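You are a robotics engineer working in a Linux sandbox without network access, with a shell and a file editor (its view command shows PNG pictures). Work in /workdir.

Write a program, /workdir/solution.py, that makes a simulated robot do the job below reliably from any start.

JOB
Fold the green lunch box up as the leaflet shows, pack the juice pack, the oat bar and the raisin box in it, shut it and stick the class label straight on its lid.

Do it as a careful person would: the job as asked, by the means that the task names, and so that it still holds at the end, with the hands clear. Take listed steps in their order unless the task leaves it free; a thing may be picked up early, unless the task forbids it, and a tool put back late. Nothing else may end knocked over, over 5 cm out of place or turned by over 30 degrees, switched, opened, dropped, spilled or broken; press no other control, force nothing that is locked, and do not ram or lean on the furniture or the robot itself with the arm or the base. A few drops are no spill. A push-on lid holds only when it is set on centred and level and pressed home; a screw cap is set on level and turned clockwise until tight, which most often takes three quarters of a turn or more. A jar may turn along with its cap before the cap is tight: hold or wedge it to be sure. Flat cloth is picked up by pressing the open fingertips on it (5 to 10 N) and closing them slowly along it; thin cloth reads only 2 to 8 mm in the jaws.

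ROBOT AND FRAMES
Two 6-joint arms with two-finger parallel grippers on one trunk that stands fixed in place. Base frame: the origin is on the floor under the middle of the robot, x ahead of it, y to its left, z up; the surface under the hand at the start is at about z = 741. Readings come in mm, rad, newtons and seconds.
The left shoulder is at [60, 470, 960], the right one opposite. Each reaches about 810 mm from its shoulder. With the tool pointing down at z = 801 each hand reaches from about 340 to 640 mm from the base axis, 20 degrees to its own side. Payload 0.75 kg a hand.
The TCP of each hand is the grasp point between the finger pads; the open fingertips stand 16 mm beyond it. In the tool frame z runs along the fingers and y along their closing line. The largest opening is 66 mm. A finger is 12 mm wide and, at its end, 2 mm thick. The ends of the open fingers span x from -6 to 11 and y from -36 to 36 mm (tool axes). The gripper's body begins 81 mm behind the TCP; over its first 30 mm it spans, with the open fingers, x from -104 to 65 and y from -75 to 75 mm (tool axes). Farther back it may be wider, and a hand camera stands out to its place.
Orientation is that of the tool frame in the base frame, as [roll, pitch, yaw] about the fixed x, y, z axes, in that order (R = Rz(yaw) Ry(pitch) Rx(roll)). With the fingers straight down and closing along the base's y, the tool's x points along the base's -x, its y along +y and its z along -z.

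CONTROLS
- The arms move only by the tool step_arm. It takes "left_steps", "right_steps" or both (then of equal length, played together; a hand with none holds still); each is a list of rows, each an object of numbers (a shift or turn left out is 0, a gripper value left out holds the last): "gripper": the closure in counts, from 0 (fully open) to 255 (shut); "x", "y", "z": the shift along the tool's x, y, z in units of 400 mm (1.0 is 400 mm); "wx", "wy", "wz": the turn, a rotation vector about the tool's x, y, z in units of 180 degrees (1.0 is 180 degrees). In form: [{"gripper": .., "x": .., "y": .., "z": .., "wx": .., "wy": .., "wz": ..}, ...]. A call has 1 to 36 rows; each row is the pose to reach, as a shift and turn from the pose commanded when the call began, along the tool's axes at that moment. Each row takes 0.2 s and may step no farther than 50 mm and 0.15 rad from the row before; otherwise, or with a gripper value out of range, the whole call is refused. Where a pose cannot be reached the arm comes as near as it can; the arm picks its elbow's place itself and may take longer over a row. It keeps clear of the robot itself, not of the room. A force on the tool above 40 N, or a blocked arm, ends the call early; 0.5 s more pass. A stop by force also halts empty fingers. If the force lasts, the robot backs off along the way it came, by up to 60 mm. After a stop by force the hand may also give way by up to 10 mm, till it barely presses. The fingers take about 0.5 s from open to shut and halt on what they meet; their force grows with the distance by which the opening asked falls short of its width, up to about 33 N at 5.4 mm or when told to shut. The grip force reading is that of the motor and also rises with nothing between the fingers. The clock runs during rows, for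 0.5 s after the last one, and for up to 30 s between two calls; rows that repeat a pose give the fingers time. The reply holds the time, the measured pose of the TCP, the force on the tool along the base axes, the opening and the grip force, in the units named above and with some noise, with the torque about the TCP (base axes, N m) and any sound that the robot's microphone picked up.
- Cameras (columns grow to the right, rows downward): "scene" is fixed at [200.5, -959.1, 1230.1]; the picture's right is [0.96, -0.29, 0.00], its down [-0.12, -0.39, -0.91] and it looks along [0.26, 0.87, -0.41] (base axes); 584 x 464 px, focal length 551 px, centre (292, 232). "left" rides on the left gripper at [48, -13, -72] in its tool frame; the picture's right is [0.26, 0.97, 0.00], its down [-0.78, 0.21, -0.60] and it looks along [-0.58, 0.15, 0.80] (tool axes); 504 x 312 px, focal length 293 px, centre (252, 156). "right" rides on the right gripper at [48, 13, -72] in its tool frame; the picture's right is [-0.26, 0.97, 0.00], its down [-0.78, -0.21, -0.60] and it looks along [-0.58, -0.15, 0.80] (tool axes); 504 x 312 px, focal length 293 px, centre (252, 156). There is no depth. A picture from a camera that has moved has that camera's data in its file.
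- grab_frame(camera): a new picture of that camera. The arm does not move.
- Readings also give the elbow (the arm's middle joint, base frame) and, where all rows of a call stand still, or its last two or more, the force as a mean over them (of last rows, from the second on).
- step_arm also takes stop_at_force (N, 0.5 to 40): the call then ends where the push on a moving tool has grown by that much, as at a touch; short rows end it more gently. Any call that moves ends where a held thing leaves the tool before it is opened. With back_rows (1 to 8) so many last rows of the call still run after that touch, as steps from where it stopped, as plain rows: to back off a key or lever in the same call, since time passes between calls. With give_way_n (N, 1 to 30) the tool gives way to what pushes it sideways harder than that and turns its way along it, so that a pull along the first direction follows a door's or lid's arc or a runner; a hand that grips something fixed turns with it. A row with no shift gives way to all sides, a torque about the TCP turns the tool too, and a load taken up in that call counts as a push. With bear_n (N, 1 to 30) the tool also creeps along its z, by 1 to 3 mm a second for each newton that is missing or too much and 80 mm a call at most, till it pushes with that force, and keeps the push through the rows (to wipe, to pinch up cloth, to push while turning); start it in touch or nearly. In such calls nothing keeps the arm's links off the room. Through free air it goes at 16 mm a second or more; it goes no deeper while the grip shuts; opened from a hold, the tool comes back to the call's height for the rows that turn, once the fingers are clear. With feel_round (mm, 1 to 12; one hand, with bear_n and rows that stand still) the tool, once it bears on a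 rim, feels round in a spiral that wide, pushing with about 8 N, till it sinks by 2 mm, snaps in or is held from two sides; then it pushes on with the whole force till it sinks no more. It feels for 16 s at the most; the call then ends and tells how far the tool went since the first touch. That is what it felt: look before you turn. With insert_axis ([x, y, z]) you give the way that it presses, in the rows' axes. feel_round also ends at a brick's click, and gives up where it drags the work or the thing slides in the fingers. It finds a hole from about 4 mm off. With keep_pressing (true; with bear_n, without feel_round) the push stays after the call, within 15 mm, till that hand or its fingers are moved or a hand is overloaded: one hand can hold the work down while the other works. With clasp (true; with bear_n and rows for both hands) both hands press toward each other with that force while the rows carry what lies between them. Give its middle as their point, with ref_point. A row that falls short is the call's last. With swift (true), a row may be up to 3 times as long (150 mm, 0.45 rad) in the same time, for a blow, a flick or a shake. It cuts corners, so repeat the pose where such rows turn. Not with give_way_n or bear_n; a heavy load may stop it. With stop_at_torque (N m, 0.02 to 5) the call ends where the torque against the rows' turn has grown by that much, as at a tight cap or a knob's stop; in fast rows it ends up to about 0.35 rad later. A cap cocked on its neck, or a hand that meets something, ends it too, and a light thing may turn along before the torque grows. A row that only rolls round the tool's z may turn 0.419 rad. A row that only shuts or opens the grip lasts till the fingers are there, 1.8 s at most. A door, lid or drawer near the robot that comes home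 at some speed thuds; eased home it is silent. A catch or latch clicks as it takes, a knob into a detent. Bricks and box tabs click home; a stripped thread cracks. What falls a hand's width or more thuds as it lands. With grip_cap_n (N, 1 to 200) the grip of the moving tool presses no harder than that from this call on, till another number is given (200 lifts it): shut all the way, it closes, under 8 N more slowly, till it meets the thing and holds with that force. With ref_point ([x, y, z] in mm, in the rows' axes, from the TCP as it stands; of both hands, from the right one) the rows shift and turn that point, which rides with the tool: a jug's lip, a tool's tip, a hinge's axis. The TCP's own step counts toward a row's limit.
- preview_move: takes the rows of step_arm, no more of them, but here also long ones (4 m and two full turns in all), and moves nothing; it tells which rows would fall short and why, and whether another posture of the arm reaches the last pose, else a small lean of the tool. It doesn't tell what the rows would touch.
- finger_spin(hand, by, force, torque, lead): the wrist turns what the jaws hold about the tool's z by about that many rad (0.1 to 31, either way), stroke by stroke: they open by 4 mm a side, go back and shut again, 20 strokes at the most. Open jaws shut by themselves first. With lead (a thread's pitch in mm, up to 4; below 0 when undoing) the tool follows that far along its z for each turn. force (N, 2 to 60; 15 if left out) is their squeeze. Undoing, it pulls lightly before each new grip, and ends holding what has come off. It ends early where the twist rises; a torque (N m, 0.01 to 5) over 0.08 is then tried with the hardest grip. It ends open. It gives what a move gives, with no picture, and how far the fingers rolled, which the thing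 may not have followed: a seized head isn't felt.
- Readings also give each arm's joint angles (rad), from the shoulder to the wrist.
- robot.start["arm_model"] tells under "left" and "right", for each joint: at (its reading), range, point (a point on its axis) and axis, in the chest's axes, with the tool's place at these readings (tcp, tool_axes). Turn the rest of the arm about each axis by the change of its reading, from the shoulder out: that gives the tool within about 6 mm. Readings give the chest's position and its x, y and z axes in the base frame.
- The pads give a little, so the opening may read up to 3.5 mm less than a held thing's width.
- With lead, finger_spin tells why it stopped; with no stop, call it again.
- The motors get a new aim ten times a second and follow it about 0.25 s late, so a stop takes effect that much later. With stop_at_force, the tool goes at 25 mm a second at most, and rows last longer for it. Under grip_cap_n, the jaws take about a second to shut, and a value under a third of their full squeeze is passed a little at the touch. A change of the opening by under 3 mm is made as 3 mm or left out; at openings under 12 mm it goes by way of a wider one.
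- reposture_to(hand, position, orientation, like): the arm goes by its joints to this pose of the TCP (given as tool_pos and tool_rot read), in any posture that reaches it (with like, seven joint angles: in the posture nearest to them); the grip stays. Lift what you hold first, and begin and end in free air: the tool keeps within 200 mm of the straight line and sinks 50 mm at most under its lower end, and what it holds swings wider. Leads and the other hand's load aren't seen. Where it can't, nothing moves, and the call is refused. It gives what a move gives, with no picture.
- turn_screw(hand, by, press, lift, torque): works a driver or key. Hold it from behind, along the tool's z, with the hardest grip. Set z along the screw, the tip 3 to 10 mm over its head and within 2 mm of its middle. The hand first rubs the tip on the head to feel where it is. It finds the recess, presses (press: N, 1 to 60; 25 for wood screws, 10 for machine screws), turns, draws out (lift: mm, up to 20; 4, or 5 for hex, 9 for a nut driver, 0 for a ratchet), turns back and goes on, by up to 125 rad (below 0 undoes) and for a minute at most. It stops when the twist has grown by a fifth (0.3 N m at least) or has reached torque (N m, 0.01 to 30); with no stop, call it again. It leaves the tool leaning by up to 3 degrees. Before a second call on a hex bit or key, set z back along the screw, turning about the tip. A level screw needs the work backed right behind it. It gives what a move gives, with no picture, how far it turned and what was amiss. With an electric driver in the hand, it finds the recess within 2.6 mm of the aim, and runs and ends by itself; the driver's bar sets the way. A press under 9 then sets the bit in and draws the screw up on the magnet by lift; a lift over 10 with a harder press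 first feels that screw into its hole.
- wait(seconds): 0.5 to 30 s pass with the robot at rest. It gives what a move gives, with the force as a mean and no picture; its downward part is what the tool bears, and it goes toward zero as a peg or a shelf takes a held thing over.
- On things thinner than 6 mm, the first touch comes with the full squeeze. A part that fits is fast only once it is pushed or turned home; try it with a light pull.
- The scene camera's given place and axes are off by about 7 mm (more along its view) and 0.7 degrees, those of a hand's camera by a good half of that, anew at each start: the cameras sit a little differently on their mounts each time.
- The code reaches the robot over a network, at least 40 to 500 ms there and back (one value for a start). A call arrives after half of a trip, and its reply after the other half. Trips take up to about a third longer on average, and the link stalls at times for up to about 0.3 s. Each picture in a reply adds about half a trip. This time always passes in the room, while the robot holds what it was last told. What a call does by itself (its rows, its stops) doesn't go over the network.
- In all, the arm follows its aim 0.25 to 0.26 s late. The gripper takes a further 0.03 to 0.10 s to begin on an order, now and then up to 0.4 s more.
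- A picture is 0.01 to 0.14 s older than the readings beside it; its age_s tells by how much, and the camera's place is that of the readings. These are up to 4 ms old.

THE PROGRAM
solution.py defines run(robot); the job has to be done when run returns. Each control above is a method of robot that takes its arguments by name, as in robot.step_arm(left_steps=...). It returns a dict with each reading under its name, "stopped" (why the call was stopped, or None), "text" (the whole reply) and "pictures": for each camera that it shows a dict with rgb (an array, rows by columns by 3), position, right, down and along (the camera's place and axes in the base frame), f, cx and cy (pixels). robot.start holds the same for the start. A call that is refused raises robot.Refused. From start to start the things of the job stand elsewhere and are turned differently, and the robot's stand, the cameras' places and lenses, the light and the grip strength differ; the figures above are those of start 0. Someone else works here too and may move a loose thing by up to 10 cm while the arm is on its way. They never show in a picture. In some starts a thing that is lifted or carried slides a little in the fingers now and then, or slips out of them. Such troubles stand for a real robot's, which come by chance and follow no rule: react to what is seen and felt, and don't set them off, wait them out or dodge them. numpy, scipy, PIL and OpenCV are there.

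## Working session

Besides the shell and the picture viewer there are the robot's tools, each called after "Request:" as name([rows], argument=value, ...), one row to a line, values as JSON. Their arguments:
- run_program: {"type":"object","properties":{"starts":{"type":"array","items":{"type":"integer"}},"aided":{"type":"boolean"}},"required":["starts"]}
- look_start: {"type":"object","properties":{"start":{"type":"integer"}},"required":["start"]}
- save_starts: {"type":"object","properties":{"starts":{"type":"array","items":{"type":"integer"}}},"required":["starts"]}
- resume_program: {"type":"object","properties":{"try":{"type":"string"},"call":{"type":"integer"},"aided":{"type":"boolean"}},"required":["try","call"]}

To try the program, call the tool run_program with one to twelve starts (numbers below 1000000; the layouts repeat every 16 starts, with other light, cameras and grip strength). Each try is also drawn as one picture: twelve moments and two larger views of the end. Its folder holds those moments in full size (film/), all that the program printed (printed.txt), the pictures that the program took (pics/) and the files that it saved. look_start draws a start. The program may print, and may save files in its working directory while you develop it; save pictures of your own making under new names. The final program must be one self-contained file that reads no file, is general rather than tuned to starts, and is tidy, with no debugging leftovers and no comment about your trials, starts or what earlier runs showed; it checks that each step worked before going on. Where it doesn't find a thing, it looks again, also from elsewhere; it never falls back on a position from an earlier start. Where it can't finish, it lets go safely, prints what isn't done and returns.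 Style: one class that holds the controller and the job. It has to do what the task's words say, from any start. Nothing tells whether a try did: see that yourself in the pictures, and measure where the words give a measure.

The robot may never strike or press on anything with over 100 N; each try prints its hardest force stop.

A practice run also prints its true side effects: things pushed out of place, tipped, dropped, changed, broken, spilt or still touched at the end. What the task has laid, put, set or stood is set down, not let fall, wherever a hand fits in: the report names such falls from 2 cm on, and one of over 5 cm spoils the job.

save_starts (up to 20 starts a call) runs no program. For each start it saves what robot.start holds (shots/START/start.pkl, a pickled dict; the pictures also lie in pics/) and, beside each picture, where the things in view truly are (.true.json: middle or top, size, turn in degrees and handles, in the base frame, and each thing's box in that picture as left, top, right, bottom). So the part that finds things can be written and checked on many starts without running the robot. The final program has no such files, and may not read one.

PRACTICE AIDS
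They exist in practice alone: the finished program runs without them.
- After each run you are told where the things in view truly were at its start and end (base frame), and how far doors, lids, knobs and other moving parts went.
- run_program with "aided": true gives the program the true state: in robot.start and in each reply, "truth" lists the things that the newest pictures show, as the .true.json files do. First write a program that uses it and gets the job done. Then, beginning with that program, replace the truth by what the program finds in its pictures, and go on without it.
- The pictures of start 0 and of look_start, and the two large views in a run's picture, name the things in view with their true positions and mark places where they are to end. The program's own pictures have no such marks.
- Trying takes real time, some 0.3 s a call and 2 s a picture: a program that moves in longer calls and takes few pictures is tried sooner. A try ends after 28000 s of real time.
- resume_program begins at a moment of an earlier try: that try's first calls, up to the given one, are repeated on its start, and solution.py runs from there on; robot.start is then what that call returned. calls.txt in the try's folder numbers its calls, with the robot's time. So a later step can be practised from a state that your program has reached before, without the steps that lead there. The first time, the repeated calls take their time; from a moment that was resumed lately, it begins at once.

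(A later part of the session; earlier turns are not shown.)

```bash
cd /workdir; python - <<'EOF'
p='dev/core.py'; s=open(p).read()
s=s.replace("""        return s.j.prepare(cam,dict(e['pic'],rgb=cv2.imread(f'{s.dir}/pics/{n:03d}_{cam}.png')[...,::-1]))""","""        F=sorted(glob.glob(s.dir+'/pics/*.png'),key=lambda f:int(f.split('/')[-1].split('_')[0])); K=list(s.log['pics']); f=F[K.index((n,cam))-len(K)]; assert cam in f.split('/')[-1]
        return s.j.prepare(cam,dict(e['pic'],rgb=cv2.imread(f)[...,::-1]))""")
open(p,'w').write(s)
p='dev/src/00_head.py'; s=open(p).read()
s=s.replace("def wrap(","def polar(radius, degrees):\n    return radius * vec(cos(degrees), sin(degrees))\n\n\ndef wrap(")
s=s.replace("SIDES = {'left': -1, 'right': 1}\n","SIDES = {'left': -1, 'right': 1}\nINNER, OUTER = 1, -1\n")
open(p,'w').write(s)
EOF
cat >> dev/src/40_plan.py <<'EOF'
    def begin(self, make, variants, moving=(), touching=()):
        """Brings a hand to the start of a stroke, checks that the box is still there, and gives the stroke's legs."""
        for _ in range(4):
            choice = self.choose(make, variants, moving, touching)
            if choice is None:
                raise Setback('no way')
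            hand, q, self.variant = choice
            planned, opening = make(**self.variant)['enter'][0]
            self.travel(hand, q, opening)
            self.loosen(1.0, 0.5)
            if not self.observe([self.snap(hand)], scales=(2.5, 1, 1)):
                self.review()
                continue
            legs = make(**self.variant)
            if norm(legs['enter'][0][0][:3, 3] - planned[:3, 3]) < 15:
                return legs
        raise Setback('the box does not stay put')

    def review(self, doubts=(), slide=6.0):
        """Looks what a stroke has done to the box, from more sides if the first look leaves it in doubt."""
        self.loosen(slide)
        views = [self.snap('scene'), self.snap(self.hand)]
        for attempt in range(4):
            if self.observe(views, doubts):
                return
            toward = apply(turn(Z, self.state[YAW] + 50 * (-1) ** attempt), vec(0, -0.5, 1))
            hand_view = self.look(apply(self.footing(), vec(0, 20, 30)), toward, 260)
            views = [self.snap('scene'), hand_view]
        raise Setback('the box cannot be made out')

EOF
cat > dev/src/60_fold.py <<'EOF'
    # ---- Folding ----

    def across(self, name, along=0.0, flip=1, pitch=0.0, base=None):
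        """Gives a maker of waypoints in the plane across a crease.

        Its point is (outward, upward) from the crease, and its lean is the direction from the
        fingertips to the wrist, counted like the crease's angle. Pitch leans the hand along the crease.
        """
        panel = self.panels[name]
        base = self.panel_poses()[panel.parent] if base is None else base
        plane = np.array([panel.out, Z])

        def waypoint(point, lean, opening, finger=0):
            back = polar(1, lean) @ plane
            origin = panel.pivot + along * panel.axis + point @ plane + 4.9 * abs(sin(pitch)) * back
            pose = frame(origin, -back * cos(pitch) - panel.axis * sin(pitch), flip * polar(1, lean + 90) @ plane)
            return self.at_tip(base @ pose, opening, finger * flip)
        return waypoint

    def carried_by(self, name):
        return [key for key, panel in self.panels.items() if self.panels[name].index in panel.chain]

    @staticmethod
    def spring_back(peak):
        """The angle that a crease keeps of the largest that it was bent to."""
        return 0.58 * peak - 7

    def pinch_legs(self, name, tilt, press=7.0, squeeze=3.5, **place):
        at = self.across(name, base=self.footing(), **place)
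        length = 56.0 if name == 'back' else self.panels[name].length
        angle = max(self.angle(name), 0)
        slant = min(angle, 13) + 2.4
        lean = 90 + angle - slant
        span = length * (cos(slant) - 0.06 * sin(slant))
        behind = min(4.5, (OPEN - span) / 2)
        heel = vec(-behind, CARD / 2)

        def held(lean, share):
            opening = span + behind * sin(lean) + CARD * cos(lean) - squeeze
            return at(heel + vec(2 + 3 * share, -press), lean, opening, INNER)

        return dict(enter=[at(heel + polar(height, lean), lean, OPEN, INNER) for height in (75, 7 + length * sin(slant))],
                    press=[at(heel + way, lean, OPEN, INNER) for way in (polar(3, lean), vec(2, -press))],
                    squeeze=[held(lean, 0)],
                    lift=[held(90 + tilt, 1)],
                    leave=[at(heel + vec(3, -press), 75 + tilt, OPEN, INNER), at(heel + vec(1, -2), 60 + tilt, OPEN, INNER),
                           at(heel + polar(80, 60 + tilt), 60 + tilt, OPEN, INNER)])

    def pinch(self, name, variants):
        """Bends a flat panel up: one finger pins the card behind the crease, the other lifts the edge."""
        legs = self.begin(lambda **variant: self.pinch_legs(name, **variant), variants, self.carried_by(name))
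        self.move(legs['enter'], stride=15)
        self.settle(legs['enter'][-1], 1.2)
        self.move(legs['press'], stride=4)
        self.move(legs['squeeze'])
        self.move(legs['lift'], swing=7)
        self.move(legs['leave'])
        self.state = self.bent({name: self.angle(name) + 12})
        self.review([([name], 0, 50)])

    def fold_legs(self, name, peak, flat=0, **place):
        at = self.across(name, base=self.footing(), **place)
        length = 56.0 if name == 'back' else self.panels[name].length
        angle, hold = self.angle(name), length - 17
        lean = max(angle, 36 + abs(place['pitch']) / 6)
        edge = polar(length, angle) + polar(6, lean - 90)
        rest = self.spring_back(flat or peak) + 4
        legs = dict(enter=[at(edge + polar(out, lean), lean, opening, OUTER) for out, opening in ((45, OPEN), (12, 30), (-15, 30))],
                    grip=[at(edge + polar(-15, lean) + polar(5, lean + 90), lean, 9), at(polar(hold, lean), lean, 0)],
                    fold=[at(polar(hold, a) - (0, 2), a, 0) for a in spread(lean, peak, 6)])
        if flat:
            def back(a):
                return polar(hold, a) + polar(CARD / 2, a - 90)
            legs['turn'] = [at(back(peak), peak, 22, OUTER), at(back(peak + 5), 90, 30, OUTER)]
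            legs['flatten'] = [at(back(a), 90, 34, OUTER) for a in spread(peak + 5, flat, 10)]
            legs['leave'] = [at(back(a), 90, 34, OUTER) for a in spread(flat, 75, 20)] + [at(vec(15, 110), 90, OPEN, OUTER)]
        else:
            legs['ease'] = [at(polar(hold, a), a, 0) for a in spread(peak, rest, 6)]
            legs['leave'] = [at(polar(out, rest), rest, opening) for out, opening in ((hold, 12), (hold, 24), (length + 12, 24), (length + 55, OPEN))]
        return legs

    def holds_card(self):
        if not 1.0 < self.width() < 4.2:
            raise Setback('the card is not in the fingers')

    def fold(self, name, variants):
        """Takes a raised panel by its faces and bends it so far over that it springs back to upright."""
        legs = self.begin(lambda **variant: self.fold_legs(name, **variant), variants, self.carried_by(name))
        self.move(legs.pop('enter'), stride=12)
        self.move(legs.pop('grip'), stride=8, dwell=2)
        for leg in legs.values():
            self.move(leg)
        self.state = self.bent({name: self.spring_back(self.variant.get('flat') or self.variant['peak'])})
        self.review([([name], 10, 115)], slide=12)

EOF
python dev/build.py 025 end <<'EOF'
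def test(j):
    j.verbose=1; j.cheat=True
    for k in range(3):
        j.pinch('back',choices(tilt=[52,45],along=[-112],pitch=[0],flip=[1,-1])+choices(tilt=[52,45],along=[112],pitch=[0],flip=[1,-1])); print(j.variant); j.mark('b%d'%k)
    for k in range(3):
        j.pinch('front',choices(tilt=[52,45],along=[40,-40],pitch=[0],flip=[1,-1])); print(j.variant); j.mark('f%d'%k)
EOF
python dev/mock.py 12
```

```text
resume 025_start12 23
START 12 cpu 1 pics 18
{'tilt': 52, 'along': -112, 'pitch': 0, 'flip': -1}
== MARK b0 36 t 8.8 cpu 1
{'tilt': 52, 'along': -112, 'pitch': 0, 'flip': -1}
== MARK b1 49 t 16.8 cpu 1
{'tilt': 52, 'along': -112, 'pitch': 0, 'flip': -1}
== MARK b2 62 t 24.2 cpu 1
{'tilt': 52, 'along': 40, 'pitch': 0, 'flip': 1}
== MARK f0 75 t 31.8 cpu 1
{'tilt': 52, 'along': 40, 'pitch': 0, 'flip': 1}
== MARK f1 88 t 39.8 cpu 1
{'tilt': 52, 'along': 40, 'pitch': 0, 'flip': 1}
== MARK f2 101 t 47.2 cpu 1
== MARK end 101 t 47.2 cpu 1
```

Request:
resume_program(try="025_start12", call=23, aided=true)

```text
start 12: the program ran to its end; ended at 116 s after 42 calls; force stops 0; side effects: lunch box is still touched; lunch box front is still touched; picture: runs/026_start12/film.png
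truly, at the start (base frame, mm): green lunch box middle [413.0, 209.0, 737.0], turned -55.0 degrees; juice pack middle [436.0, -248.0, 750.0], turned -49.0 degrees; green lunch box inside top [416.0, 212.0, 738.0], turned -55.0 degrees; oat bar middle [576.0, -106.0, 744.0], turned 146.0 degrees; raisin box middle [448.0, -85.0, 744.0], turned 93.0 degrees; class label middle [435.0, 546.0, 811.0], turned -91.0 degrees; green lunch box left back ear middle [410.0, 353.0, 737.0], turned to 0.0 degrees (shut 90.0, open 0.0); green lunch box back wall middle [480.0, 257.0, 737.0], turned to -0.0 degrees (shut 90.0, open 0.0); green lunch box left outer wall middle [339.0, 313.0, 737.0], turned to -0.0 degrees (shut 90.0, open 0.0); green lunch box left wall top middle [320.0, 340.0, 737.0], turned to 0.0 degrees (shut 90.0, open 0.0); green lunch box left lid wing middle [484.0, 393.0, 737.0], turned to 0.0 degrees (shut 90.0, open 0.0); green lunch box lid middle [547.0, 305.0, 737.0], turned to -0.0 degrees (shut 90.0, open 0.0); green lunch box right front ear middle [415.0, 65.0, 737.0], turned to -0.0 degrees (shut 90.0, open 0.0); green lunch box left inner wall middle [302.0, 365.0, 737.0], turned to 0.0 degrees (shut 90.0, open 0.0); green lunch box left front ear middle [277.0, 259.0, 737.0], turned to -0.0 degrees (shut 90.0, open 0.0); green lunch box front wall middle [345.0, 161.0, 737.0], turned to 0.0 degrees (shut 90.0, open 0.0)
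truly, at the end (base frame, mm): green lunch box middle [413.0, 210.0, 737.0], turned -57.0 degrees; juice pack middle [436.0, -248.0, 750.0], turned -49.0 degrees; oat bar middle [576.0, -106.0, 744.0], turned 146.0 degrees; raisin box middle [448.0, -85.0, 744.0], turned 93.0 degrees; class label middle [435.0, 546.0, 811.0], turned -91.0 degrees; green lunch box front wall middle [358.0, 175.0, 764.0], turned to 66.9 degrees (shut 90.0, open 0.0); green lunch box left front ear middle [294.0, 274.0, 763.0], turned to 0.0 degrees (shut 90.0, open 0.0); green lunch box left outer wall middle [343.0, 317.0, 737.0], turned to 0.1 degrees (shut 90.0, open 0.0); green lunch box back wall middle [482.0, 256.0, 737.0], turned to 0.2 degrees (shut 90.0, open 0.0); green lunch box right front ear middle [423.0, 76.0, 763.0], turned to 0.0 degrees (shut 90.0, open 0.0); green lunch box left inner wall middle [308.0, 371.0, 737.0], turned to 0.0 degrees (shut 90.0, open 0.0); green lunch box right outer wall middle [482.0, 103.0, 737.0], turned to 0.1 degrees (shut 90.0, open 0.0); green lunch box right wall top middle [500.0, 76.0, 737.0], turned to -0.0 degrees (shut 90.0, open 0.0); green lunch box right back ear middle [546.0, 155.0, 737.0], turned to 0.0 degrees (shut 90.0, open 0.0); green lunch box lid middle [551.0, 300.0, 737.0], turned to 0.0 degrees (shut 90.0, open 0.0); green lunch box left lid wing middle [492.0, 391.0, 737.0], turned to 0.0 degrees (shut 90.0, open 0.0)
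truly, parts that move: green lunch box left back ear turns from 90 (shut) to 0 (open) degrees: 0 at the start, 0 to 1.6 on the way, 1.1 at the end; green lunch box back wall turns from 90 (shut) to 0 (open) degrees: -0 at the start, -0 to 0.6 on the way, 0.2 at the end; green lunch box left outer wall turns from 90 (shut) to 0 (open) degrees: -0 at the start, -0 to 0.1 on the way, 0.1 at the end; green lunch box left wall top turns from 90 (shut) to 0 (open) degrees: 0 at the start, 0 to 0.4 on the way, 0.4 at the end; green lunch box left lid wing turns from 90 (shut) to 0 (open) degrees: 0 at the start, 0 to 0 on the way, 0 at the end; green lunch box lid turns from 90 (shut) to 0 (open) degrees: -0 at the start, -0.1 to -0 on the way, 0 at the end; green lunch box right front ear turns from 90 (shut) to 0 (open) degrees: -0 at the start, -0 to -0 on the way, 0 at the end; green lunch box left inner wall turns from 90 (shut) to 0 (open) degrees: 0 at the start, 0 to 0 on the way, 0 at the end
```

```bash
cd /workdir; cat runs/026_start12/out.txt
```

```text
obs0 25 l ok 85/98 mv 1 -0  | d[-0.7  3.9 -0.4] -0.1 t0 
  mv 26 err [-0.3 -0.2  0.2] F [1. 1. 2.] w 66/66.0 0 d[-0.7  3.9 -0.4] -0.1 t0 
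  mv 27 err [-0.1 -1.8  8.1] F [-15. -13.  27.] w 66/64.5 0 d[-0.7  3.9 -0.4] -0.1 t0 
  mv 28 err [0.2 5.6 8.1] F [-0.  3.  8.] w 57/56.5 1 d[-0.4  6.1 -0.4] -0.1 t0 
  mv 29 err [2.3 1.9 8. ] F [-8. -4. 21.] w 53/50.5 0 d[-0.9  5.3 -0.4] -1.1 t0 
  mv 30 err [ 2.1 -0.5  0.5] F [-1.  0. -5.] w 66/65.8 0 d[-0.7  3.9 -0.4] -0.1 t0 
obs1 32 sl ok 214/252 mv 0 -1 ba:0 | d[-0.9  3.8 -0.4] 0.4 t0 
{'tilt': 52, 'along': -112, 'pitch': 0, 'flip': -1}
== MARK b0 32 t 65.5 cpu 1
obs2 34 l ok 85/98 mv 0 0  | d[-0.7  3.9 -0.4] 0.4 t0 
  mv 35 err [-0.9 -0.6 -0. ] F [0. 1. 3.] w 66/65.8 0 d[-0.7  3.9 -0.4] 0.4 t0 
  mv 36 err [ 0.2 -1.1  8. ] F [-13. -11.  30.] w 66/64.0 0 d[-0.7  3.9 -0.4] 0.4 t0 
  mv 37 err [0.5 6.1 8.4] F [3. 4. 6.] w 57/57.0 0 d[-0.9  5.3 -0.4] -0.6 t0 
  mv 38 err [2.  1.9 9.1] F [-6. -4. 19.] w 53/52.2 0 d[-0.9  5.3 -0.4] -0.6 t0 
  mv 39 err [1.1 1.4 3.1] F [ 2. -1. -5.] w 66/65.8 0 d[-2.   3.7 -0.4] -0.6 t0 
obs3 41 sl ok 212/251 mv 1 -0 ba:-0 | d[-1.6  3.6 -0.4] -0.1 t0 
{'tilt': 52, 'along': -112, 'pitch': 0, 'flip': -1}
== MARK b1 41 t 78.5 cpu 2
obs4 43 l ok 90/101 mv 0 0  | d[-1.2  3.7 -0.3] -0.1 t0 
  mv 44 err [ 0.2 -0.1 -0.5] F [1. 2. 3.] w 66/65.8 0 d[-1.2  3.7 -0.3] -0.1 t0 
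  mv 45 err [ 0.6 -0.8  7.8] F [-14. -11.  28.] w 66/64.2 0 d[-1.2  3.7 -0.3] -0.1 t0 
  mv 46 err [1.4 5.  8.1] F [ 1.  3. 10.] w 57/57.8 2 d[-1.   5.9 -0.3] -0.1 t0 
  mv 47 err [2.5 0.7 8.8] F [-6. -5. 22.] w 53/52.8 0 d[-1.5  5.1 -0.3] -1.1 t0 
  mv 48 err [2.4 0.1 0.5] F [ 4.  2. -5.] w 66/66.0 0 d[-2.6  3.4 -0.3] -1.1 t0 
obs5 50 sl ok 212/250 mv 1 -1 ba:-0 | d[-1.7  3.2 -0.3] 0.3 t0 
{'tilt': 52, 'along': -112, 'pitch': 0, 'flip': -1}
== MARK b2 50 t 91.5 cpu 2
obs6 52 l ok 95/98 mv 1 0  | d[-1.6  2.6 -0.3] 0.1 t0 
  mv 53 err [ 0.4 -0.5 -0.2] F [ 0. -1.  3.] w 66/66.0 0 d[-1.6  2.6 -0.3] 0.1 t0 
  mv 54 err [0.7 1.6 7.1] F [-5. -1. 23.] w 66/66.0 0 d[-1.6  2.6 -0.3] 0.1 t0 
  mv 55 err [ 1.2 -0.1  7.3] F [-13.  -4.  23.] w 59/60.2 5 d[-0.8  2.  -0.3] 0.1 t0 
  mv 56 err [2.4 1.7 8.1] F [-5. -2. 16.] w 55/53.2 0 d[-1.   3.4 -0.3] 0.1 t0 fr=16
  mv 57 err [-0.6 -2.4  0.7] F [ 0.  0. -6.] w 66/66.0 0 d[-1.   3.4 -0.3] 0.1 t0 fr=16
obs7 59 sl ok 165/198 mv 1 0 fr:17 | d[-1.5  3.1 -0.4] 0.1 t0 
{'tilt': 52, 'along': 40, 'pitch': 0, 'flip': 1}
== MARK f0 59 t 104.9 cpu 3
obs8 61 l ok 82/91 mv 1 -0  | d[-1.4  2.6 -0.5] 0.2 t0 
  mv 62 err [ 0.6 -1.1 -0.8] F [2. 1. 2.] w 66/66.0 0 d[-1.4  2.6 -0.5] 0.2 t0 
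  mv 63 err [1.6 1.7 7.6] F [-5.  0. 22.] w 66/65.8 0 d[-1.4  2.6 -0.5] 0.2 t0 
  mv 64 err [ 1.1 -1.4  7.2] F [-13.  -4.  23.] w 57/59.0 7 d[-0.3  0.7 -0.5] 0.2 t0 
  ! 65 stopped in row 8 (left hand): the held thing left the tool; the commanded pose is now the measured one
  mv 65 err [ 2.8  1.  11.2] F [0. 0. 0.] w 53/52.5 2 d[-0.   2.9 -0.5] 0.2 t1 fr=66
tion.py", line 972, in run
    try: test(j)
         ~~~~^^^
  File "solution.py", line 981, in test
    j.pinch('front',choices(tilt=[52,45],along=[40,-40],pitch=[0],flip=[1,-1])); print(j.variant); j.mark('f%d'%k)
    ~~~~~~~^^^^^^^^^^^^^^^^^^^^^^^^^^^^^^^^^^^^^^^^^^^^^^^^^^^^^^^^^^^^^^^^^^^^
  File "solution.py", line 867, in pinch
    self.move(legs['lift'], swing=7)
    ~~~~~~~~~^^^^^^^^^^^^^^^^^^^^^^^
  File "solution.py", line 959, in move
    try: super().move(w,*a,**k)
         ~~~~~~~~~~~~^^^^^^^^^^
  File "solution.py", line 299, in move
    self.drive(hand, qs, openings + openings[-1:] * dwell, **options)
    ~~~~~~~~~~^^^^^^^^^^^^^^^^^^^^^^^^^^^^^^^^^^^^^^^^^^^^^^^^^^^^^^^
  File "solution.py", line 277, in drive
    raise Setback(self.reply['stopped'])
<run_path>.Setback: stopped in row 8 (left hand): the held thing left the tool; the commanded pose is now the measured one

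== MARK end 65 t 115.8 cpu 3
```

```bash
cd /workdir; cat > dev/ed.py <<'EOF'
import re,glob
def F(n): return glob.glob(f'/workdir/dev/src/{n}*.py')[0]
def sub(n,a,b):
    s=open(F(n)).read(); assert s.count(a)==1,(s.count(a),a); open(F(n),'w').write(s.replace(a,b))
def put(n,text):
    "replace (or append) whole methods"
    for m in re.split(r'(?m)(?<!@staticmethod\n)^(?=    (?:@staticmethod|def ))',text.strip('\n')+'\n'):
        if not m.strip(): continue
        name=re.search(r'def (\w+)',m).group(1); m=m.rstrip('\n')+'\n\n'
        for f in sorted(glob.glob('/workdir/dev/src/*.py')):
            s=open(f).read(); k=find(name,s)
            if k: open(f,'w').write(s[:k.start()]+m+s[k.end():]); break
        else: open(F(n),'a').write(m)
def find(name,s): return re.search(r'(?ms)^(    @staticmethod\n)?    def %s\(.*?(?=^    (?:@|def |# ----)|^\S|\Z)'%name,s)
def drop(*names):
    for name in names:
        for f in glob.glob('/workdir/dev/src/*.py'):
            s=open(f).read(); k=find(name,s)
            if k: open(f,'w').write(s[:k.start()]+s[k.end():])
if __name__=='__main__':
    import sys
    for name in sys.argv[1:]:
        for f in glob.glob('/workdir/dev/src/*.py'):
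            k=find(name,open(f).read())
            if k: print(k.group(0),end='')
EOF
cd dev; python - <<'EOF'
from ed import *
sub('00',"        self.load = []\n","        self.load = []\n        self.push = 0.0\n")
sub('00',"OPEN = 66.0\n","SOFTNESS = vec(0, 2.89, 2.03, 15, 10, 40) / 1e6\nJOINT_AXES = (2, 1, 1, 2, 1, 2)\nOPEN = 66.0\n")
sub('30',"zip(links, (2, 1, 1, 2, 1, 2))","zip(links, JOINT_AXES)")
sub('00','''class LunchBoxJob:''','''class Slipped(Setback):
    """What the fingers held has left them."""


class LunchBoxJob:''')
sub('10',"""                raise Setback(self.reply['stopped'])""","""                self.push = 0.0
                raise (Slipped if 'left the tool' in self.reply['stopped'] else Setback)(self.reply['stopped'])""")
put('10','''
    def move(self, waypoints, stride=32.0, swing=6.0, dwell=0, push=0.0, **options):
        """Moves the working hand through (true pose, opening) waypoints; by the last it presses down with push (N)."""
        hand = self.hand
        q = self.aim[hand] + self.offsets(hand)
        q -= self.push * self.give(q)
        poses, openings = self.rows([(self.forward(hand, q), self.opening[hand])] + list(waypoints), stride, swing)
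        qs = self.inverse(hand, poses + poses[-1:] * dwell, np.sign(q[4]))
        if self.joint_room(np.vstack([q, qs])) < -0.1:
            raise Setback('the hand cannot follow the way')
        qs += [force * self.give(q) for q, force in zip(qs, np.linspace(self.push, push, len(qs) + 1)[1:])]
        self.push = push
        self.drive(hand, qs - self.offsets(hand), openings + openings[-1:] * dwell, **options)

    def give(self, q):
        """How far the joints yield to one newton on the fingertips from below."""
        links = self.links(self.hand, q)
        tip = apply(links[-1], TIP)
        return SOFTNESS * [np.cross(tip - link[:3, 3], -Z) @ link[:3, axis] for link, axis in zip(links, JOINT_AXES)]
''')
put('60','''
    def pinch_legs(self, name, tilt, behind=5.0, squeeze=4.0, **place):
        at = self.across(name, base=self.footing(), **place)
        length = 55.8 if name == 'back' else self.panels[name].length
        angle = max(self.angle(name), 0)
        slant = min(angle + 1.5, 16)
        lean = 90 + angle - slant
        span = length * (cos(slant) - 0.06 * sin(slant))
        heel, wide = vec(-behind, CARD / 2), span + behind
        dipped = lean - 2.5 * (angle < 5)

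        def held(lean):
            return at(heel, lean, span + behind * sin(lean) + 4 * cos(lean) - squeeze, INNER)

        return dict(enter=[at(heel + (4.5, 0) + polar(height, lean), dipped, wide, INNER) for height in (75, 6 + length * sin(slant))],
                    touch=[at(heel + way, dipped, wide, INNER) for way in ((4.5, 1), (-1, 1))],
                    press=[at(heel - (1, 0), lean, wide, INNER)],
                    lift=[held(lean)] * 3 + [held(a) for a in spread(lean, 90 + tilt, 6)],
                    leave=[at(heel, 75 + tilt, OPEN, INNER), at(heel, 60 + tilt, OPEN, INNER),
                           at(heel + (15, 0) + polar(80, 60 + tilt), 60 + tilt, OPEN, INNER)])

    def pinch(self, name, variants):
        """Bends a flat panel up: one finger pins the card behind the crease, the other lifts the edge."""
        legs = self.begin(lambda **variant: self.pinch_legs(name, **variant), variants, self.carried_by(name))
        self.move(legs['enter'], stride=15)
        self.settle(legs['enter'][-1], 1.2)
        self.move(legs['touch'], stride=4, push=1)
        self.move(legs['press'], dwell=2, push=15)
        try:
            self.move(legs['lift'], push=15)
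        except Slipped:
            pass
        self.move(legs['leave'])
        self.state = self.bent({name: self.angle(name) + 12})
        self.review([([name], 0, 50)])
''')
EOF
cd ..; python dev/build.py 025 end <<'EOF'
def test(j):
    j.verbose=1; j.cheat=True
    for k in range(3):
        j.pinch('back',choices(tilt=[56,45],along=[-112,112],pitch=[0],flip=[1,-1])); j.mark('b%d'%k)
    for k in range(2):
        j.pinch('front',choices(tilt=[56,45],along=[40,-40],pitch=[0],flip=[1,-1])); j.mark('f%d'%k)
EOF
python dev/mock.py 12 | tail -2
```

```text
resume 025_start12 23
== MARK end 88 t 47.6 cpu 1
```

Request:
resume_program(try="025_start12", call=23, aided=true)

```text
start 12: the program ran to its end; ended at 126 s after 48 calls; force stops 0; side effects: none; picture: runs/027_start12/film.png
truly, at the start (base frame, mm): green lunch box middle [413.0, 209.0, 737.0], turned -55.0 degrees; juice pack middle [436.0, -248.0, 750.0], turned -49.0 degrees; green lunch box inside top [416.0, 212.0, 738.0], turned -55.0 degrees; oat bar middle [576.0, -106.0, 744.0], turned 146.0 degrees; raisin box middle [448.0, -85.0, 744.0], turned 93.0 degrees; class label middle [435.0, 546.0, 811.0], turned -91.0 degrees; green lunch box left back ear middle [410.0, 353.0, 737.0], turned to 0.0 degrees (shut 90.0, open 0.0); green lunch box back wall middle [480.0, 257.0, 737.0], turned to -0.0 degrees (shut 90.0, open 0.0); green lunch box left outer wall middle [339.0, 313.0, 737.0], turned to -0.0 degrees (shut 90.0, open 0.0); green lunch box left wall top middle [320.0, 340.0, 737.0], turned to 0.0 degrees (shut 90.0, open 0.0); green lunch box left lid wing middle [484.0, 393.0, 737.0], turned to 0.0 degrees (shut 90.0, open 0.0); green lunch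 box lid middle [547.0, 305.0, 737.0], turned to -0.0 degrees (shut 90.0, open 0.0); green lunch box right front ear middle [415.0, 65.0, 737.0], turned to -0.0 degrees (shut 90.0, open 0.0); green lunch box left inner wall middle [302.0, 365.0, 737.0], turned to 0.0 degrees (shut 90.0, open 0.0); green lunch box left front ear middle [277.0, 259.0, 737.0], turned to -0.0 degrees (shut 90.0, open 0.0); green lunch box front wall middle [345.0, 161.0, 737.0], turned to 0.0 degrees (shut 90.0, open 0.0)
truly, at the end (base frame, mm): green lunch box middle [407.0, 209.0, 737.0], turned -54.0 degrees; juice pack middle [436.0, -248.0, 750.0], turned -49.0 degrees; green lunch box inside top [410.0, 211.0, 738.0], turned -54.0 degrees; oat bar middle [576.0, -106.0, 744.0], turned 146.0 degrees; raisin box middle [448.0, -85.0, 744.0], turned 93.0 degrees; green lunch box front wall middle [340.0, 160.0, 737.0], turned to 0.5 degrees (shut 90.0, open 0.0); green lunch box left front ear middle [270.0, 256.0, 737.0], turned to 0.0 degrees (shut 90.0, open 0.0); green lunch box left outer wall middle [331.0, 311.0, 737.0], turned to 0.1 degrees (shut 90.0, open 0.0); green lunch box left wall top middle [312.0, 337.0, 737.0], turned to 0.3 degrees (shut 90.0, open 0.0); green lunch box back wall middle [474.0, 258.0, 737.0], turned to 0.0 degrees (shut 90.0, open 0.0); green lunch box left back ear middle [402.0, 353.0, 737.0], turned to 0.1 degrees (shut 90.0, open 0.0); green lunch box right front ear middle [411.0, 65.0, 737.0], turned to 0.0 degrees (shut 90.0, open 0.0); green lunch box left inner wall middle [293.0, 363.0, 737.0], turned to -0.0 degrees (shut 90.0, open 0.0); green lunch box right outer wall middle [482.0, 106.0, 737.0], turned to 0.0 degrees (shut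 90.0, open 0.0); green lunch box right wall top middle [501.0, 80.0, 737.0], turned to -0.0 degrees (shut 90.0, open 0.0); green lunch box right back ear middle [543.0, 161.0, 737.0], turned to 0.0 degrees (shut 90.0, open 0.0)
truly, parts that move: green lunch box left back ear turns from 90 (shut) to 0 (open) degrees: 0 at the start, 0 to 0.7 on the way, 0.1 at the end; green lunch box back wall turns from 90 (shut) to 0 (open) degrees: -0 at the start, -0 to 0.5 on the way, 0 at the end; green lunch box left outer wall turns from 90 (shut) to 0 (open) degrees: -0 at the start, -0 to 0.1 on the way, 0.1 at the end; green lunch box left wall top turns from 90 (shut) to 0 (open) degrees: 0 at the start, 0 to 0.3 on the way, 0.3 at the end; green lunch box left lid wing turns from 90 (shut) to 0 (open) degrees: 0 at the start, 0 to 0 on the way, 0 at the end; green lunch box lid turns from 90 (shut) to 0 (open) degrees: -0 at the start, -0.6 to 0.6 on the way, -0.2 at the end; green lunch box right front ear turns from 90 (shut) to 0 (open) degrees: -0 at the start, -0 to -0 on the way, 0 at the end; green lunch box left inner wall turns from 90 (shut) to 0 (open) degrees: 0 at the start, 0 to 0 on the way, -0 at the end
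```

```bash
cd /workdir; cat runs/027_start12/out.txt
```

```text
obs0 25 l ok 81/94 mv 1 -0  | d[-0.7  3.9 -0.4] -0.1 t0 
  mv 26 err [ 0.4 -0.5  1.1] F [2. 2. 2.] w 61/61.0 0 d[-0.7  3.9 -0.4] -0.1 t0 
  mv 27 err [1.2 2.4 2.4] F [ 5.  5. -4.] w 61/61.0 0 d[-0.7  3.9 -0.4] -0.1 t0 
  mv 28 err [1.3 1.6 0.7] F [ 1.  2. 19.] w 61/61.0 0 d[-0.7  3.9 -0.4] -0.1 t0 
  mv 29 err [0.3 1.  1.5] F [-3. -1. 22.] w 51/50.2 0 d[-1.9  2.3 -0.4] -0.1 t0 
  mv 30 err [-1.2 -0.3 -0.6] F [-1.  0. -5.] w 66/66.0 0 d[-3.3  2.1 -0.4] -0.1 t0 
obs1 32 sl ok 217/254 mv 2 -0 ba:0 | d[-2.   3.4 -0.3] -0.1 t0 
== MARK b0 32 t 66.1 cpu 1
obs2 34 l ok 81/94 mv 0 0  | d[-1.7  3.6 -0.3] -0.2 t0 
  mv 35 err [0.6 0.1 0.5] F [1. 1. 3.] w 61/61.0 0 d[-1.7  3.6 -0.3] -0.2 t0 
  mv 36 err [0.6 3.2 2.1] F [ 5.  5. -3.] w 61/61.2 0 d[-1.7  3.6 -0.3] -0.2 t0 
  mv 37 err [0.2 2.3 0.4] F [ 3.  3. 20.] w 61/61.0 0 d[-1.7  3.6 -0.3] -0.2 t0 
  mv 38 err [0.8 1.  0.6] F [-3. -1. 18.] w 51/48.5 0 d[-1.7  3.6 -0.3] 0.8 t0 
  mv 39 err [ 1.2 -0.2  0.4] F [ 1.  1. -6.] w 66/66.0 0 d[-2.3  2.8 -0.3] 0.8 t0 
obs3 41 sl ok 216/253 mv 1 0 ba:0 | d[-1.4  3.6 -0.3] 0.4 t0 
== MARK b1 41 t 80.2 cpu 1
obs4 43 l ok 82/95 mv 0 -0  | d[-1.   3.7 -0.3] 0.4 t0 
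  mv 44 err [-0.  -0.5 -0.1] F [1. 1. 4.] w 61/61.0 0 d[-1.   3.7 -0.3] 0.4 t0 
  mv 45 err [0.2 4.8 1.9] F [ 4.  5. -2.] w 61/61.0 1 d[-1.   3.7 -0.3] 0.4 t0 
  mv 46 err [-0.4  3.2  1. ] F [ 1.  3. 20.] w 61/61.0 0 d[-1.   3.7 -0.3] 0.4 t0 
  mv 47 err [-0.1  2.3  1.6] F [-3. -0. 23.] w 51/51.8 0 d[-0.8  2.3 -0.3] 0.4 t0 
  mv 48 err [ 0.9  0.7 -0.7] F [-0.  1. -5.] w 66/66.0 0 d[-1.4  1.5 -0.3] 0.4 t0 
obs5 50 sl ok 219/255 mv 2 0 ba:-0 | d[-1.   3.9 -0.3] 0.0 t0 
== MARK b2 50 t 94.2 cpu 2
obs6 52 l ok 97/101 mv 1 0  | d[-1.1  3.3 -0.3] -0.1 t0 
  mv 53 err [-1.7 -1.1 -0.7] F [-1. -0.  4.] w 64/66.0 0 d[-1.1  3.3 -0.3] -0.1 t0 
  mv 54 err [ 0.7 -1.5  0.2] F [-4. -1.  1.] w 64/66.0 0 d[-1.1  3.3 -0.3] -0.1 t0 
  mv 55 err [-0.8 -0.2 -0.6] F [ 6. -0. -4.] w 64/66.0 0 d[-1.1  3.3 -0.3] -0.1 t0 
  mv 56 err [-0.9 -4.8  0.8] F [-5. -2.  9.] w 64/66.0 0 d[-1.1  3.3 -0.3] -0.1 t0 
  mv 57 err [-1.1 -4.6  0.5] F [-4. -2. 18.] w 64/65.8 0 d[-1.1  3.3 -0.3] -0.1 t0 
  mv 58 err [-0.3 -2.1  0.2] F [-8. -5. 19.] w 54/52.5 0 d[-0.9  1.9 -0.3] -0.1 t0 
  mv 59 err [-0.  -0.3  1. ] F [ 3.  0. -5.] w 66/66.0 0 d[-1.1  3.3 -0.3] -0.1 t0 
obs7 61 sl ok 174/209 mv 0 0 fr:1 | d[-1.3  3.2 -0.4] -0.1 t0 
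== MARK f0 61 t 110.4 cpu 3
obs8 63 l ok 93/97 mv 0 -0  | d[-1.4  2.8 -0.5] -0.1 t0 
  mv 64 err [ 0.  -0.1  1.6] F [2. 1. 2.] w 64/66.0 0 d[-1.4  2.8 -0.5] -0.1 t0 
  mv 65 err [-0.6 -0.2  0.4] F [-6. -1.  2.] w 64/66.0 0 d[-1.4  2.8 -0.5] -0.1 t0 
  mv 66 err [-0.4 -5.4 -0.2] F [-7. -4.  7.] w 64/66.0 0 d[-1.4  2.8 -0.5] -0.1 t0 
  mv 67 err [ 0.4 -4.9 -0.3] F [-1. -3. 20.] w 64/65.8 0 d[-1.4  2.8 -0.5] -0.1 t0 
  mv 68 err [ 0.9 -2.6  0.9] F [-4. -3. 18.] w 54/53.2 0 d[-1.2  1.4 -0.5] -0.1 t0 
  mv 69 err [-0.6  0.4  2.6] F [ 1. -1. -6.] w 66/65.5 0 d[-1.4  2.8 -0.5] -0.1 t0 
obs9 71 sl ok 173/208 mv 1 0 fr:1 | d[-1.4  3.8 -0.5] -0.1 t0 
== MARK f1 71 t 125.3 cpu 3
== MARK end 71 t 125.3 cpu 3
```

```bash
cd /workdir/dev; python - <<'EOF'
from ed import *
sub('10',"""        for first in range(0, len(poses), 36):""","""        openings = self.in_steps(self.opening[hand], openings)
        for first in range(0, len(poses), 36):""")
put('10','''
    @staticmethod
    def in_steps(present, openings):
        """The gripper makes no change under 3 mm, so it is led to its last opening in larger ones."""
        result = [openings[-1]]
        for opening in openings[-2::-1]:
            change = opening - result[0]
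            result.insert(0, result[0] if abs(change) < 1.7 else result[0] + np.sign(change) * max(abs(change), 3.3))
        for i, opening in enumerate(result):
            if abs(opening - present) >= 3 or opening in (0, OPEN):
                break
            result[i] = present
        return result
''')
put('60','''
    def pinch_legs(self, name, tilt, squeeze=3.5, dip=1.6, **place):
        at = self.across(name, base=self.footing(), **place)
        length = 55.8 if name == 'back' else self.panels[name].length
        angle = max(self.angle(name), 0)
        slant = min(angle + dip, 16)
        lean = 90 + angle - slant
        span = length * (cos(slant) - 0.06 * sin(slant))
        heel = vec(-min(5, 0.57 * (OPEN - span)), CARD / 2)

        def held(lean):
            return at(heel, lean, span - heel[0] * sin(lean) + 4 * cos(lean) - squeeze, INNER)

        return dict(enter=[at(heel + polar(height, lean), lean, OPEN, INNER) for height in (75, 6 + length * sin(slant))],
                    touch=[at(heel + polar(1, lean), lean, OPEN, INNER)],
                    press=[at(heel, lean, OPEN, INNER)],
                    squeeze=[held(lean)],
                    lift=[held(a) for a in spread(lean, 90 + tilt, 6)],
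                    leave=[at(heel, 75 + tilt, OPEN, INNER), at(heel, 60 + tilt, OPEN, INNER),
                           at(heel + (15, 0) + polar(80, 60 + tilt), 60 + tilt, OPEN, INNER)])

    def pinch(self, name, variants):
        """Bends a flat panel up: one finger pins the card behind the crease, the other lifts the edge."""
        legs = self.begin(lambda **variant: self.pinch_legs(name, **variant), variants, self.carried_by(name))
        self.move(legs['enter'], stride=15)
        self.settle(legs['enter'][-1], 1.2)
        self.move(legs['touch'], stride=4)
        self.move(legs['press'], dwell=2, push=18)
        self.move(legs['squeeze'], dwell=1, push=18)
        try:
            self.move(legs['lift'], push=18)
        except Slipped:
            pass
        self.move(legs['leave'])
        self.state = self.bent({name: self.angle(name) + 12})
        self.review([([name], 0, 50)])
''')
EOF
cd ..; python dev/build.py 025 end <<'EOF'
def test(j):
    j.verbose=1; j.cheat=True
    for k in range(3):
        j.pinch('back',choices(tilt=[56,45],along=[-112,112],pitch=[0],flip=[1,-1],dip=[[1.6,1.0,2.0][k]])); j.mark('b%d'%k)
    for k in range(2):
        j.pinch('front',choices(tilt=[56,45],along=[40,-40],pitch=[0],flip=[1,-1])); j.mark('f%d'%k)
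EOF
python dev/mock.py 12 | tail -2
```

```text
resume 025_start12 23
== MARK end 93 t 44.6 cpu 2
```

Request:
resume_program(try="025_start12", call=23, aided=true)

```text
start 12: the program ran to its end; ended at 128 s after 54 calls; force stops 0; side effects: none; picture: runs/028_start12/film.png
truly, at the start (base frame, mm): green lunch box middle [413.0, 209.0, 737.0], turned -55.0 degrees; juice pack middle [436.0, -248.0, 750.0], turned -49.0 degrees; green lunch box inside top [416.0, 212.0, 738.0], turned -55.0 degrees; oat bar middle [576.0, -106.0, 744.0], turned 146.0 degrees; raisin box middle [448.0, -85.0, 744.0], turned 93.0 degrees; class label middle [435.0, 546.0, 811.0], turned -91.0 degrees; green lunch box left back ear middle [410.0, 353.0, 737.0], turned to 0.0 degrees (shut 90.0, open 0.0); green lunch box back wall middle [480.0, 257.0, 737.0], turned to -0.0 degrees (shut 90.0, open 0.0); green lunch box left outer wall middle [339.0, 313.0, 737.0], turned to -0.0 degrees (shut 90.0, open 0.0); green lunch box left wall top middle [320.0, 340.0, 737.0], turned to 0.0 degrees (shut 90.0, open 0.0); green lunch box left lid wing middle [484.0, 393.0, 737.0], turned to 0.0 degrees (shut 90.0, open 0.0); green lunch box lid middle [547.0, 305.0, 737.0], turned to -0.0 degrees (shut 90.0, open 0.0); green lunch box right front ear middle [415.0, 65.0, 737.0], turned to -0.0 degrees (shut 90.0, open 0.0); green lunch box left inner wall middle [302.0, 365.0, 737.0], turned to 0.0 degrees (shut 90.0, open 0.0); green lunch box left front ear middle [277.0, 259.0, 737.0], turned to -0.0 degrees (shut 90.0, open 0.0); green lunch box front wall middle [345.0, 161.0, 737.0], turned to 0.0 degrees (shut 90.0, open 0.0)
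truly, at the end (base frame, mm): green lunch box middle [411.0, 210.0, 737.0], turned -54.0 degrees; juice pack middle [436.0, -248.0, 750.0], turned -49.0 degrees; green lunch box inside top [414.0, 213.0, 738.0], turned -54.0 degrees; oat bar middle [576.0, -106.0, 744.0], turned 146.0 degrees; raisin box middle [448.0, -85.0, 744.0], turned 93.0 degrees; green lunch box front wall middle [345.0, 161.0, 737.0], turned to 0.1 degrees (shut 90.0, open 0.0); green lunch box left front ear middle [275.0, 257.0, 737.0], turned to 0.1 degrees (shut 90.0, open 0.0); green lunch box left outer wall middle [336.0, 313.0, 737.0], turned to 0.0 degrees (shut 90.0, open 0.0); green lunch box left wall top middle [316.0, 339.0, 737.0], turned to 0.3 degrees (shut 90.0, open 0.0); green lunch box back wall middle [478.0, 260.0, 737.0], turned to -0.2 degrees (shut 90.0, open 0.0); green lunch box left back ear middle [407.0, 354.0, 737.0], turned to 0.1 degrees (shut 90.0, open 0.0); green lunch box right front ear middle [416.0, 66.0, 737.0], turned to 0.0 degrees (shut 90.0, open 0.0); green lunch box left inner wall middle [298.0, 365.0, 737.0], turned to 0.0 degrees (shut 90.0, open 0.0); green lunch box right outer wall middle [487.0, 108.0, 737.0], turned to 0.1 degrees (shut 90.0, open 0.0); green lunch box right wall top middle [506.0, 82.0, 737.0], turned to 0.0 degrees (shut 90.0, open 0.0); green lunch box right back ear middle [547.0, 163.0, 737.0], turned to 0.0 degrees (shut 90.0, open 0.0)
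truly, parts that move: green lunch box left back ear turns from 90 (shut) to 0 (open) degrees: 0 at the start, 0 to 1.2 on the way, 0.1 at the end; green lunch box back wall turns from 90 (shut) to 0 (open) degrees: -0 at the start, -0.2 to 1 on the way, -0.2 at the end; green lunch box left outer wall turns from 90 (shut) to 0 (open) degrees: -0 at the start, -0 to -0 on the way, 0 at the end; green lunch box left wall top turns from 90 (shut) to 0 (open) degrees: 0 at the start, 0 to 0.3 on the way, 0.3 at the end; green lunch box left lid wing turns from 90 (shut) to 0 (open) degrees: 0 at the start, 0 to 0 on the way, -0 at the end; green lunch box lid turns from 90 (shut) to 0 (open) degrees: -0 at the start, -0.7 to 0.6 on the way, 0.5 at the end; green lunch box right front ear turns from 90 (shut) to 0 (open) degrees: -0 at the start, -0 to -0 on the way, 0 at the end; green lunch box left inner wall turns from 90 (shut) to 0 (open) degrees: 0 at the start, 0 to 0 on the way, 0 at the end
```

```bash
cd /workdir; cat runs/028_start12/out.txt | sed 's/d\[.*\] .* t0//'
```

```text
obs0 25 l ok 91/102 mv 1 -0  |  
  mv 26 err [ 0.6 -1.4  0.8] F [2. 1. 2.] w 66/66.0 0  
  mv 27 err [0.3 0.3 0.8] F [-5. -4.  2.] w 66/66.0 0  
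  mv 28 err [0.1 0.7 0.4] F [-4. -3.  3.] w 66/66.0 0  
  mv 29 err [0.7 0.7 1. ] F [ 2.  1. 19.] w 66/66.0 0  
  mv 30 err [0.3 3.  1.4] F [7. 6. 5.] w 57/59.0 7  
  mv 31 err [0.4 0.6 0.3] F [-2.  1. 22.] w 52/48.8 0  
  mv 32 err [-0.1  0.1 -0.8] F [ 1.  0. -5.] w 66/65.5 0  
obs1 34 sl ok 215/253 mv 1 -0 ba:0 |  
== MARK b0 34 t 66.9 cpu 1
obs2 36 l ok 91/104 mv 0 0  |  
  mv 37 err [1.6 0.1 0.6] F [2. 1. 4.] w 66/65.5 0  
  mv 38 err [ 0.4 -1.  -0.7] F [-1. -1.  2.] w 66/65.5 0  
  mv 39 err [-1.2 -1.7  0.1] F [-2. -2.  5.] w 66/65.8 0  
  mv 40 err [-0.9 -1.7  0.7] F [-0. -1. 26.] w 66/66.0 2  
  mv 41 err [-0.9  2.6  1.2] F [ 4.  4. 10.] w 57/59.8 9  
  mv 42 err [-0.5  0.5  0.4] F [-5. -1. 24.] w 52/48.8 0  
  mv 43 err [-0.8 -0.7 -0.3] F [-0.  1. -5.] w 66/65.5 0  
obs3 45 sl ok 214/253 mv 1 0 ba:0 |  
== MARK b1 45 t 82.0 cpu 2
obs4 47 l ok 92/103 mv 0 0  |  
  mv 48 err [ 0.3 -1.2 -0.6] F [1. 1. 3.] w 66/65.5 0  
  mv 49 err [ 0.3 -0.7  0.5] F [2. 1. 4.] w 66/65.5 0  
  mv 50 err [ 0.3 -0.6  0.7] F [-3.  0. 21.] w 66/65.5 0  
  mv 51 err [0.  2.4 0.8] F [5. 6. 6.] w 57/60.2 8  
  mv 52 err [0.5 0.2 0.8] F [-4. -1. 22.] w 52/49.5 0  
  mv 53 err [ 0.5  0.5 -0.6] F [-0.  1. -5.] w 66/66.0 0  
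obs5 55 sl ok 214/254 mv 1 1 ba:-0 |  
== MARK b2 55 t 96.6 cpu 2
obs6 57 l ok 93/96 mv 1 0  |  
  mv 58 err [1.9 0.8 0.8] F [2. 0. 3.] w 66/66.0 0  
  mv 59 err [1.8 0.3 0.4] F [ 2.  0. -3.] w 66/66.0 0  
  mv 60 err [ 0.7  0.1 -0.3] F [ 7.  2. -6.] w 66/66.0 0  
  mv 61 err [-0.2  0.2  1. ] F [-0.  1.  4.] w 66/66.0 0  
  mv 62 err [-0.9  0.2 -0.1] F [-5. -1. 22.] w 66/66.0 1  
  mv 63 err [-0.8 -1.5 -0. ] F [-2. -1. 20.] w 59/61.2 8  
  mv 64 err [-0.4  0.3  0.2] F [-7. -3. 21.] w 54/51.5 0  
  mv 65 err [-0.8  1.6 -0.3] F [-0.  0. -6.] w 66/65.5 0  
obs7 67 sl ok 171/208 mv 1 -0 fr:1 |  
== MARK f0 67 t 112.6 cpu 3
obs8 69 l ok 94/97 mv 0 -0  |  
  mv 70 err [-0.3  0.4  0.2] F [ 1. -1.  3.] w 66/65.5 0  
  mv 71 err [-0.7 -0.1 -0.4] F [-0.  1.  2.] w 66/65.5 0  
  mv 72 err [-0.3 -0.1  0.2] F [-4. -2. 20.] w 66/65.5 0  
  mv 73 err [-0.5 -1.5  0.1] F [-6. -3. 20.] w 59/61.0 5  
  mv 74 err [-0.3 -0.1 -0.2] F [-5. -3. 21.] w 54/51.0 0  
  mv 75 err [ 0.9  1.5 -0.3] F [ 1. -0. -5.] w 66/66.0 0  
obs9 77 sl ok 169/207 mv 1 0 fr:1 |  
== MARK f1 77 t 126.8 cpu 3
== MARK end 77 t 126.8 cpu 3
```

```bash
cd /workdir; python dev/build.py 025 end <<'EOF'
def trial(j,name,along,push=18,bias=0,**k):
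    legs=j.begin(lambda **v:j.pinch_legs(name,**v),choices(tilt=[45],along=along,pitch=[0],flip=[1,-1],**{a:[b] for a,b in k.items()}),j.carried_by(name))
    j.move(legs['enter'],stride=15); j.settle(legs['enter'][-1],1.2); j.move(legs['touch'],stride=4); j.move(legs['press'],dwell=2,push=push)
    P=j.panels[name]; out=j.footing()[:3,:3]@P.out
    def st():
        T=inv(j.footing())@j.tool(); f=j.variant['flip']; a,b=(apply(T,TIP+s*f*j.width()/2*Y) for s in(1,-1))
        return '[A%.1f,%.1f Bz%.1f w%.1f f%.0f a%.0f]'%((a-P.pivot)@P.out,a[2],b[2],j.width(),j.reply[j.hand+'_gripper_force'],j.robot.truth[TN[name]]['now'])
    o=[st()]; j.move(legs['squeeze'],dwell=1,push=push); o.append(st())
    for p,w in legs['lift'][1:4]:
        try: j.move([(shift(out*bias)@p,legs['squeeze'][0][1])],push=push)
        except Slipped: break
        o.append(st())
    print(name,push,bias,k,*o)
    j.move([(legs['press'][0][0],OPEN)]+legs['enter'][:1])
    at=j.across(name,j.variant['along'],j.variant['flip'],0,j.footing())
    j.move([at(vec(45,30),90,10),at(vec(45,0),90,10),at(vec(45,60),90,10)],stride=15)
def test(j):
    for k in (dict(dip=1.6),dict(dip=2.4),dict(dip=3.0),dict(dip=2.4,bias=4),dict(dip=2.4,push=26,squeeze=4.5),dict(dip=2.4,squeeze=2.5)): trial(j,'front',[40],**k)
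    for k in (dict(dip=2.4),dict(dip=3,push=25)): trial(j,'back',[-112],**k)
EOF
python dev/mock.py 12 | tail -2
```

```text
resume 025_start12 23
== MARK end 143 t 66.8 cpu 2
```

Request:
resume_program(try="025_start12", call=23, aided=true)

```text
start 12: the program ran to its end; ended at 182 s after 98 calls; force stops 0; side effects: none; picture: runs/029_start12/film.png
truly, at the start (base frame, mm): green lunch box middle [413.0, 209.0, 737.0], turned -55.0 degrees; juice pack middle [436.0, -248.0, 750.0], turned -49.0 degrees; green lunch box inside top [416.0, 212.0, 738.0], turned -55.0 degrees; oat bar middle [576.0, -106.0, 744.0], turned 146.0 degrees; raisin box middle [448.0, -85.0, 744.0], turned 93.0 degrees; class label middle [435.0, 546.0, 811.0], turned -91.0 degrees; green lunch box left back ear middle [410.0, 353.0, 737.0], turned to 0.0 degrees (shut 90.0, open 0.0); green lunch box back wall middle [480.0, 257.0, 737.0], turned to -0.0 degrees (shut 90.0, open 0.0); green lunch box left outer wall middle [339.0, 313.0, 737.0], turned to -0.0 degrees (shut 90.0, open 0.0); green lunch box left wall top middle [320.0, 340.0, 737.0], turned to 0.0 degrees (shut 90.0, open 0.0); green lunch box left lid wing middle [484.0, 393.0, 737.0], turned to 0.0 degrees (shut 90.0, open 0.0); green lunch box lid middle [547.0, 305.0, 737.0], turned to -0.0 degrees (shut 90.0, open 0.0); green lunch box right front ear middle [415.0, 65.0, 737.0], turned to -0.0 degrees (shut 90.0, open 0.0); green lunch box left inner wall middle [302.0, 365.0, 737.0], turned to 0.0 degrees (shut 90.0, open 0.0); green lunch box left front ear middle [277.0, 259.0, 737.0], turned to -0.0 degrees (shut 90.0, open 0.0); green lunch box front wall middle [345.0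, 161.0, 737.0], turned to 0.0 degrees (shut 90.0, open 0.0)
truly, at the end (base frame, mm): green lunch box middle [405.0, 208.0, 737.0], turned -53.0 degrees; juice pack middle [436.0, -248.0, 750.0], turned -49.0 degrees; green lunch box inside top [408.0, 210.0, 738.0], turned -53.0 degrees; oat bar middle [576.0, -106.0, 744.0], turned 146.0 degrees; raisin box middle [448.0, -85.0, 744.0], turned 93.0 degrees; green lunch box left back ear middle [398.0, 352.0, 737.0], turned to 0.0 degrees (shut 90.0, open 0.0); green lunch box left lid wing middle [470.0, 394.0, 737.0], turned to -0.0 degrees (shut 90.0, open 0.0); green lunch box left outer wall middle [328.0, 309.0, 737.0], turned to -0.0 degrees (shut 90.0, open 0.0); green lunch box back wall middle [471.0, 259.0, 737.0], turned to 0.0 degrees (shut 90.0, open 0.0); green lunch box left wall top middle [308.0, 335.0, 737.0], turned to 0.1 degrees (shut 90.0, open 0.0); green lunch box lid middle [536.0, 308.0, 737.0], turned to -0.1 degrees (shut 90.0, open 0.0); green lunch box left inner wall middle [289.0, 360.0, 737.0], turned to 0.0 degrees (shut 90.0, open 0.0); green lunch box tuck flap middle [597.0, 355.0, 737.0], turned to 0.0 degrees (shut 90.0, open 0.0); green lunch box left front ear middle [268.0, 253.0, 738.0], turned to 0.0 degrees (shut 90.0, open 0.0); label feeder middle [478.0, 545.0, 773.0], turned -91.0 degrees; green lunch box front wall middle [339.0, 158.0, 738.0], turned to 3.0 degrees (shut 90.0, open 0.0)
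truly, parts that move: green lunch box left back ear turns from 90 (shut) to 0 (open) degrees: 0 at the start, 0 to 11.2 on the way, 0 at the end; green lunch box back wall turns from 90 (shut) to 0 (open) degrees: -0 at the start, -0.1 to 8.8 on the way, 0 at the end; green lunch box left outer wall turns from 90 (shut) to 0 (open) degrees: -0 at the start, -0 to -0 on the way, -0 at the end; green lunch box left wall top turns from 90 (shut) to 0 (open) degrees: 0 at the start, 0 to 0.1 on the way, 0.1 at the end; green lunch box left lid wing turns from 90 (shut) to 0 (open) degrees: 0 at the start, 0 to 0 on the way, -0 at the end; green lunch box lid turns from 90 (shut) to 0 (open) degrees: -0 at the start, -0.3 to 0.1 on the way, -0.1 at the end; green lunch box right front ear turns from 90 (shut) to 0 (open) degrees: -0 at the start, -0 to -0 on the way, 0 at the end; green lunch box left inner wall turns from 90 (shut) to 0 (open) degrees: 0 at the start, 0 to 0 on the way, 0 at the end
```

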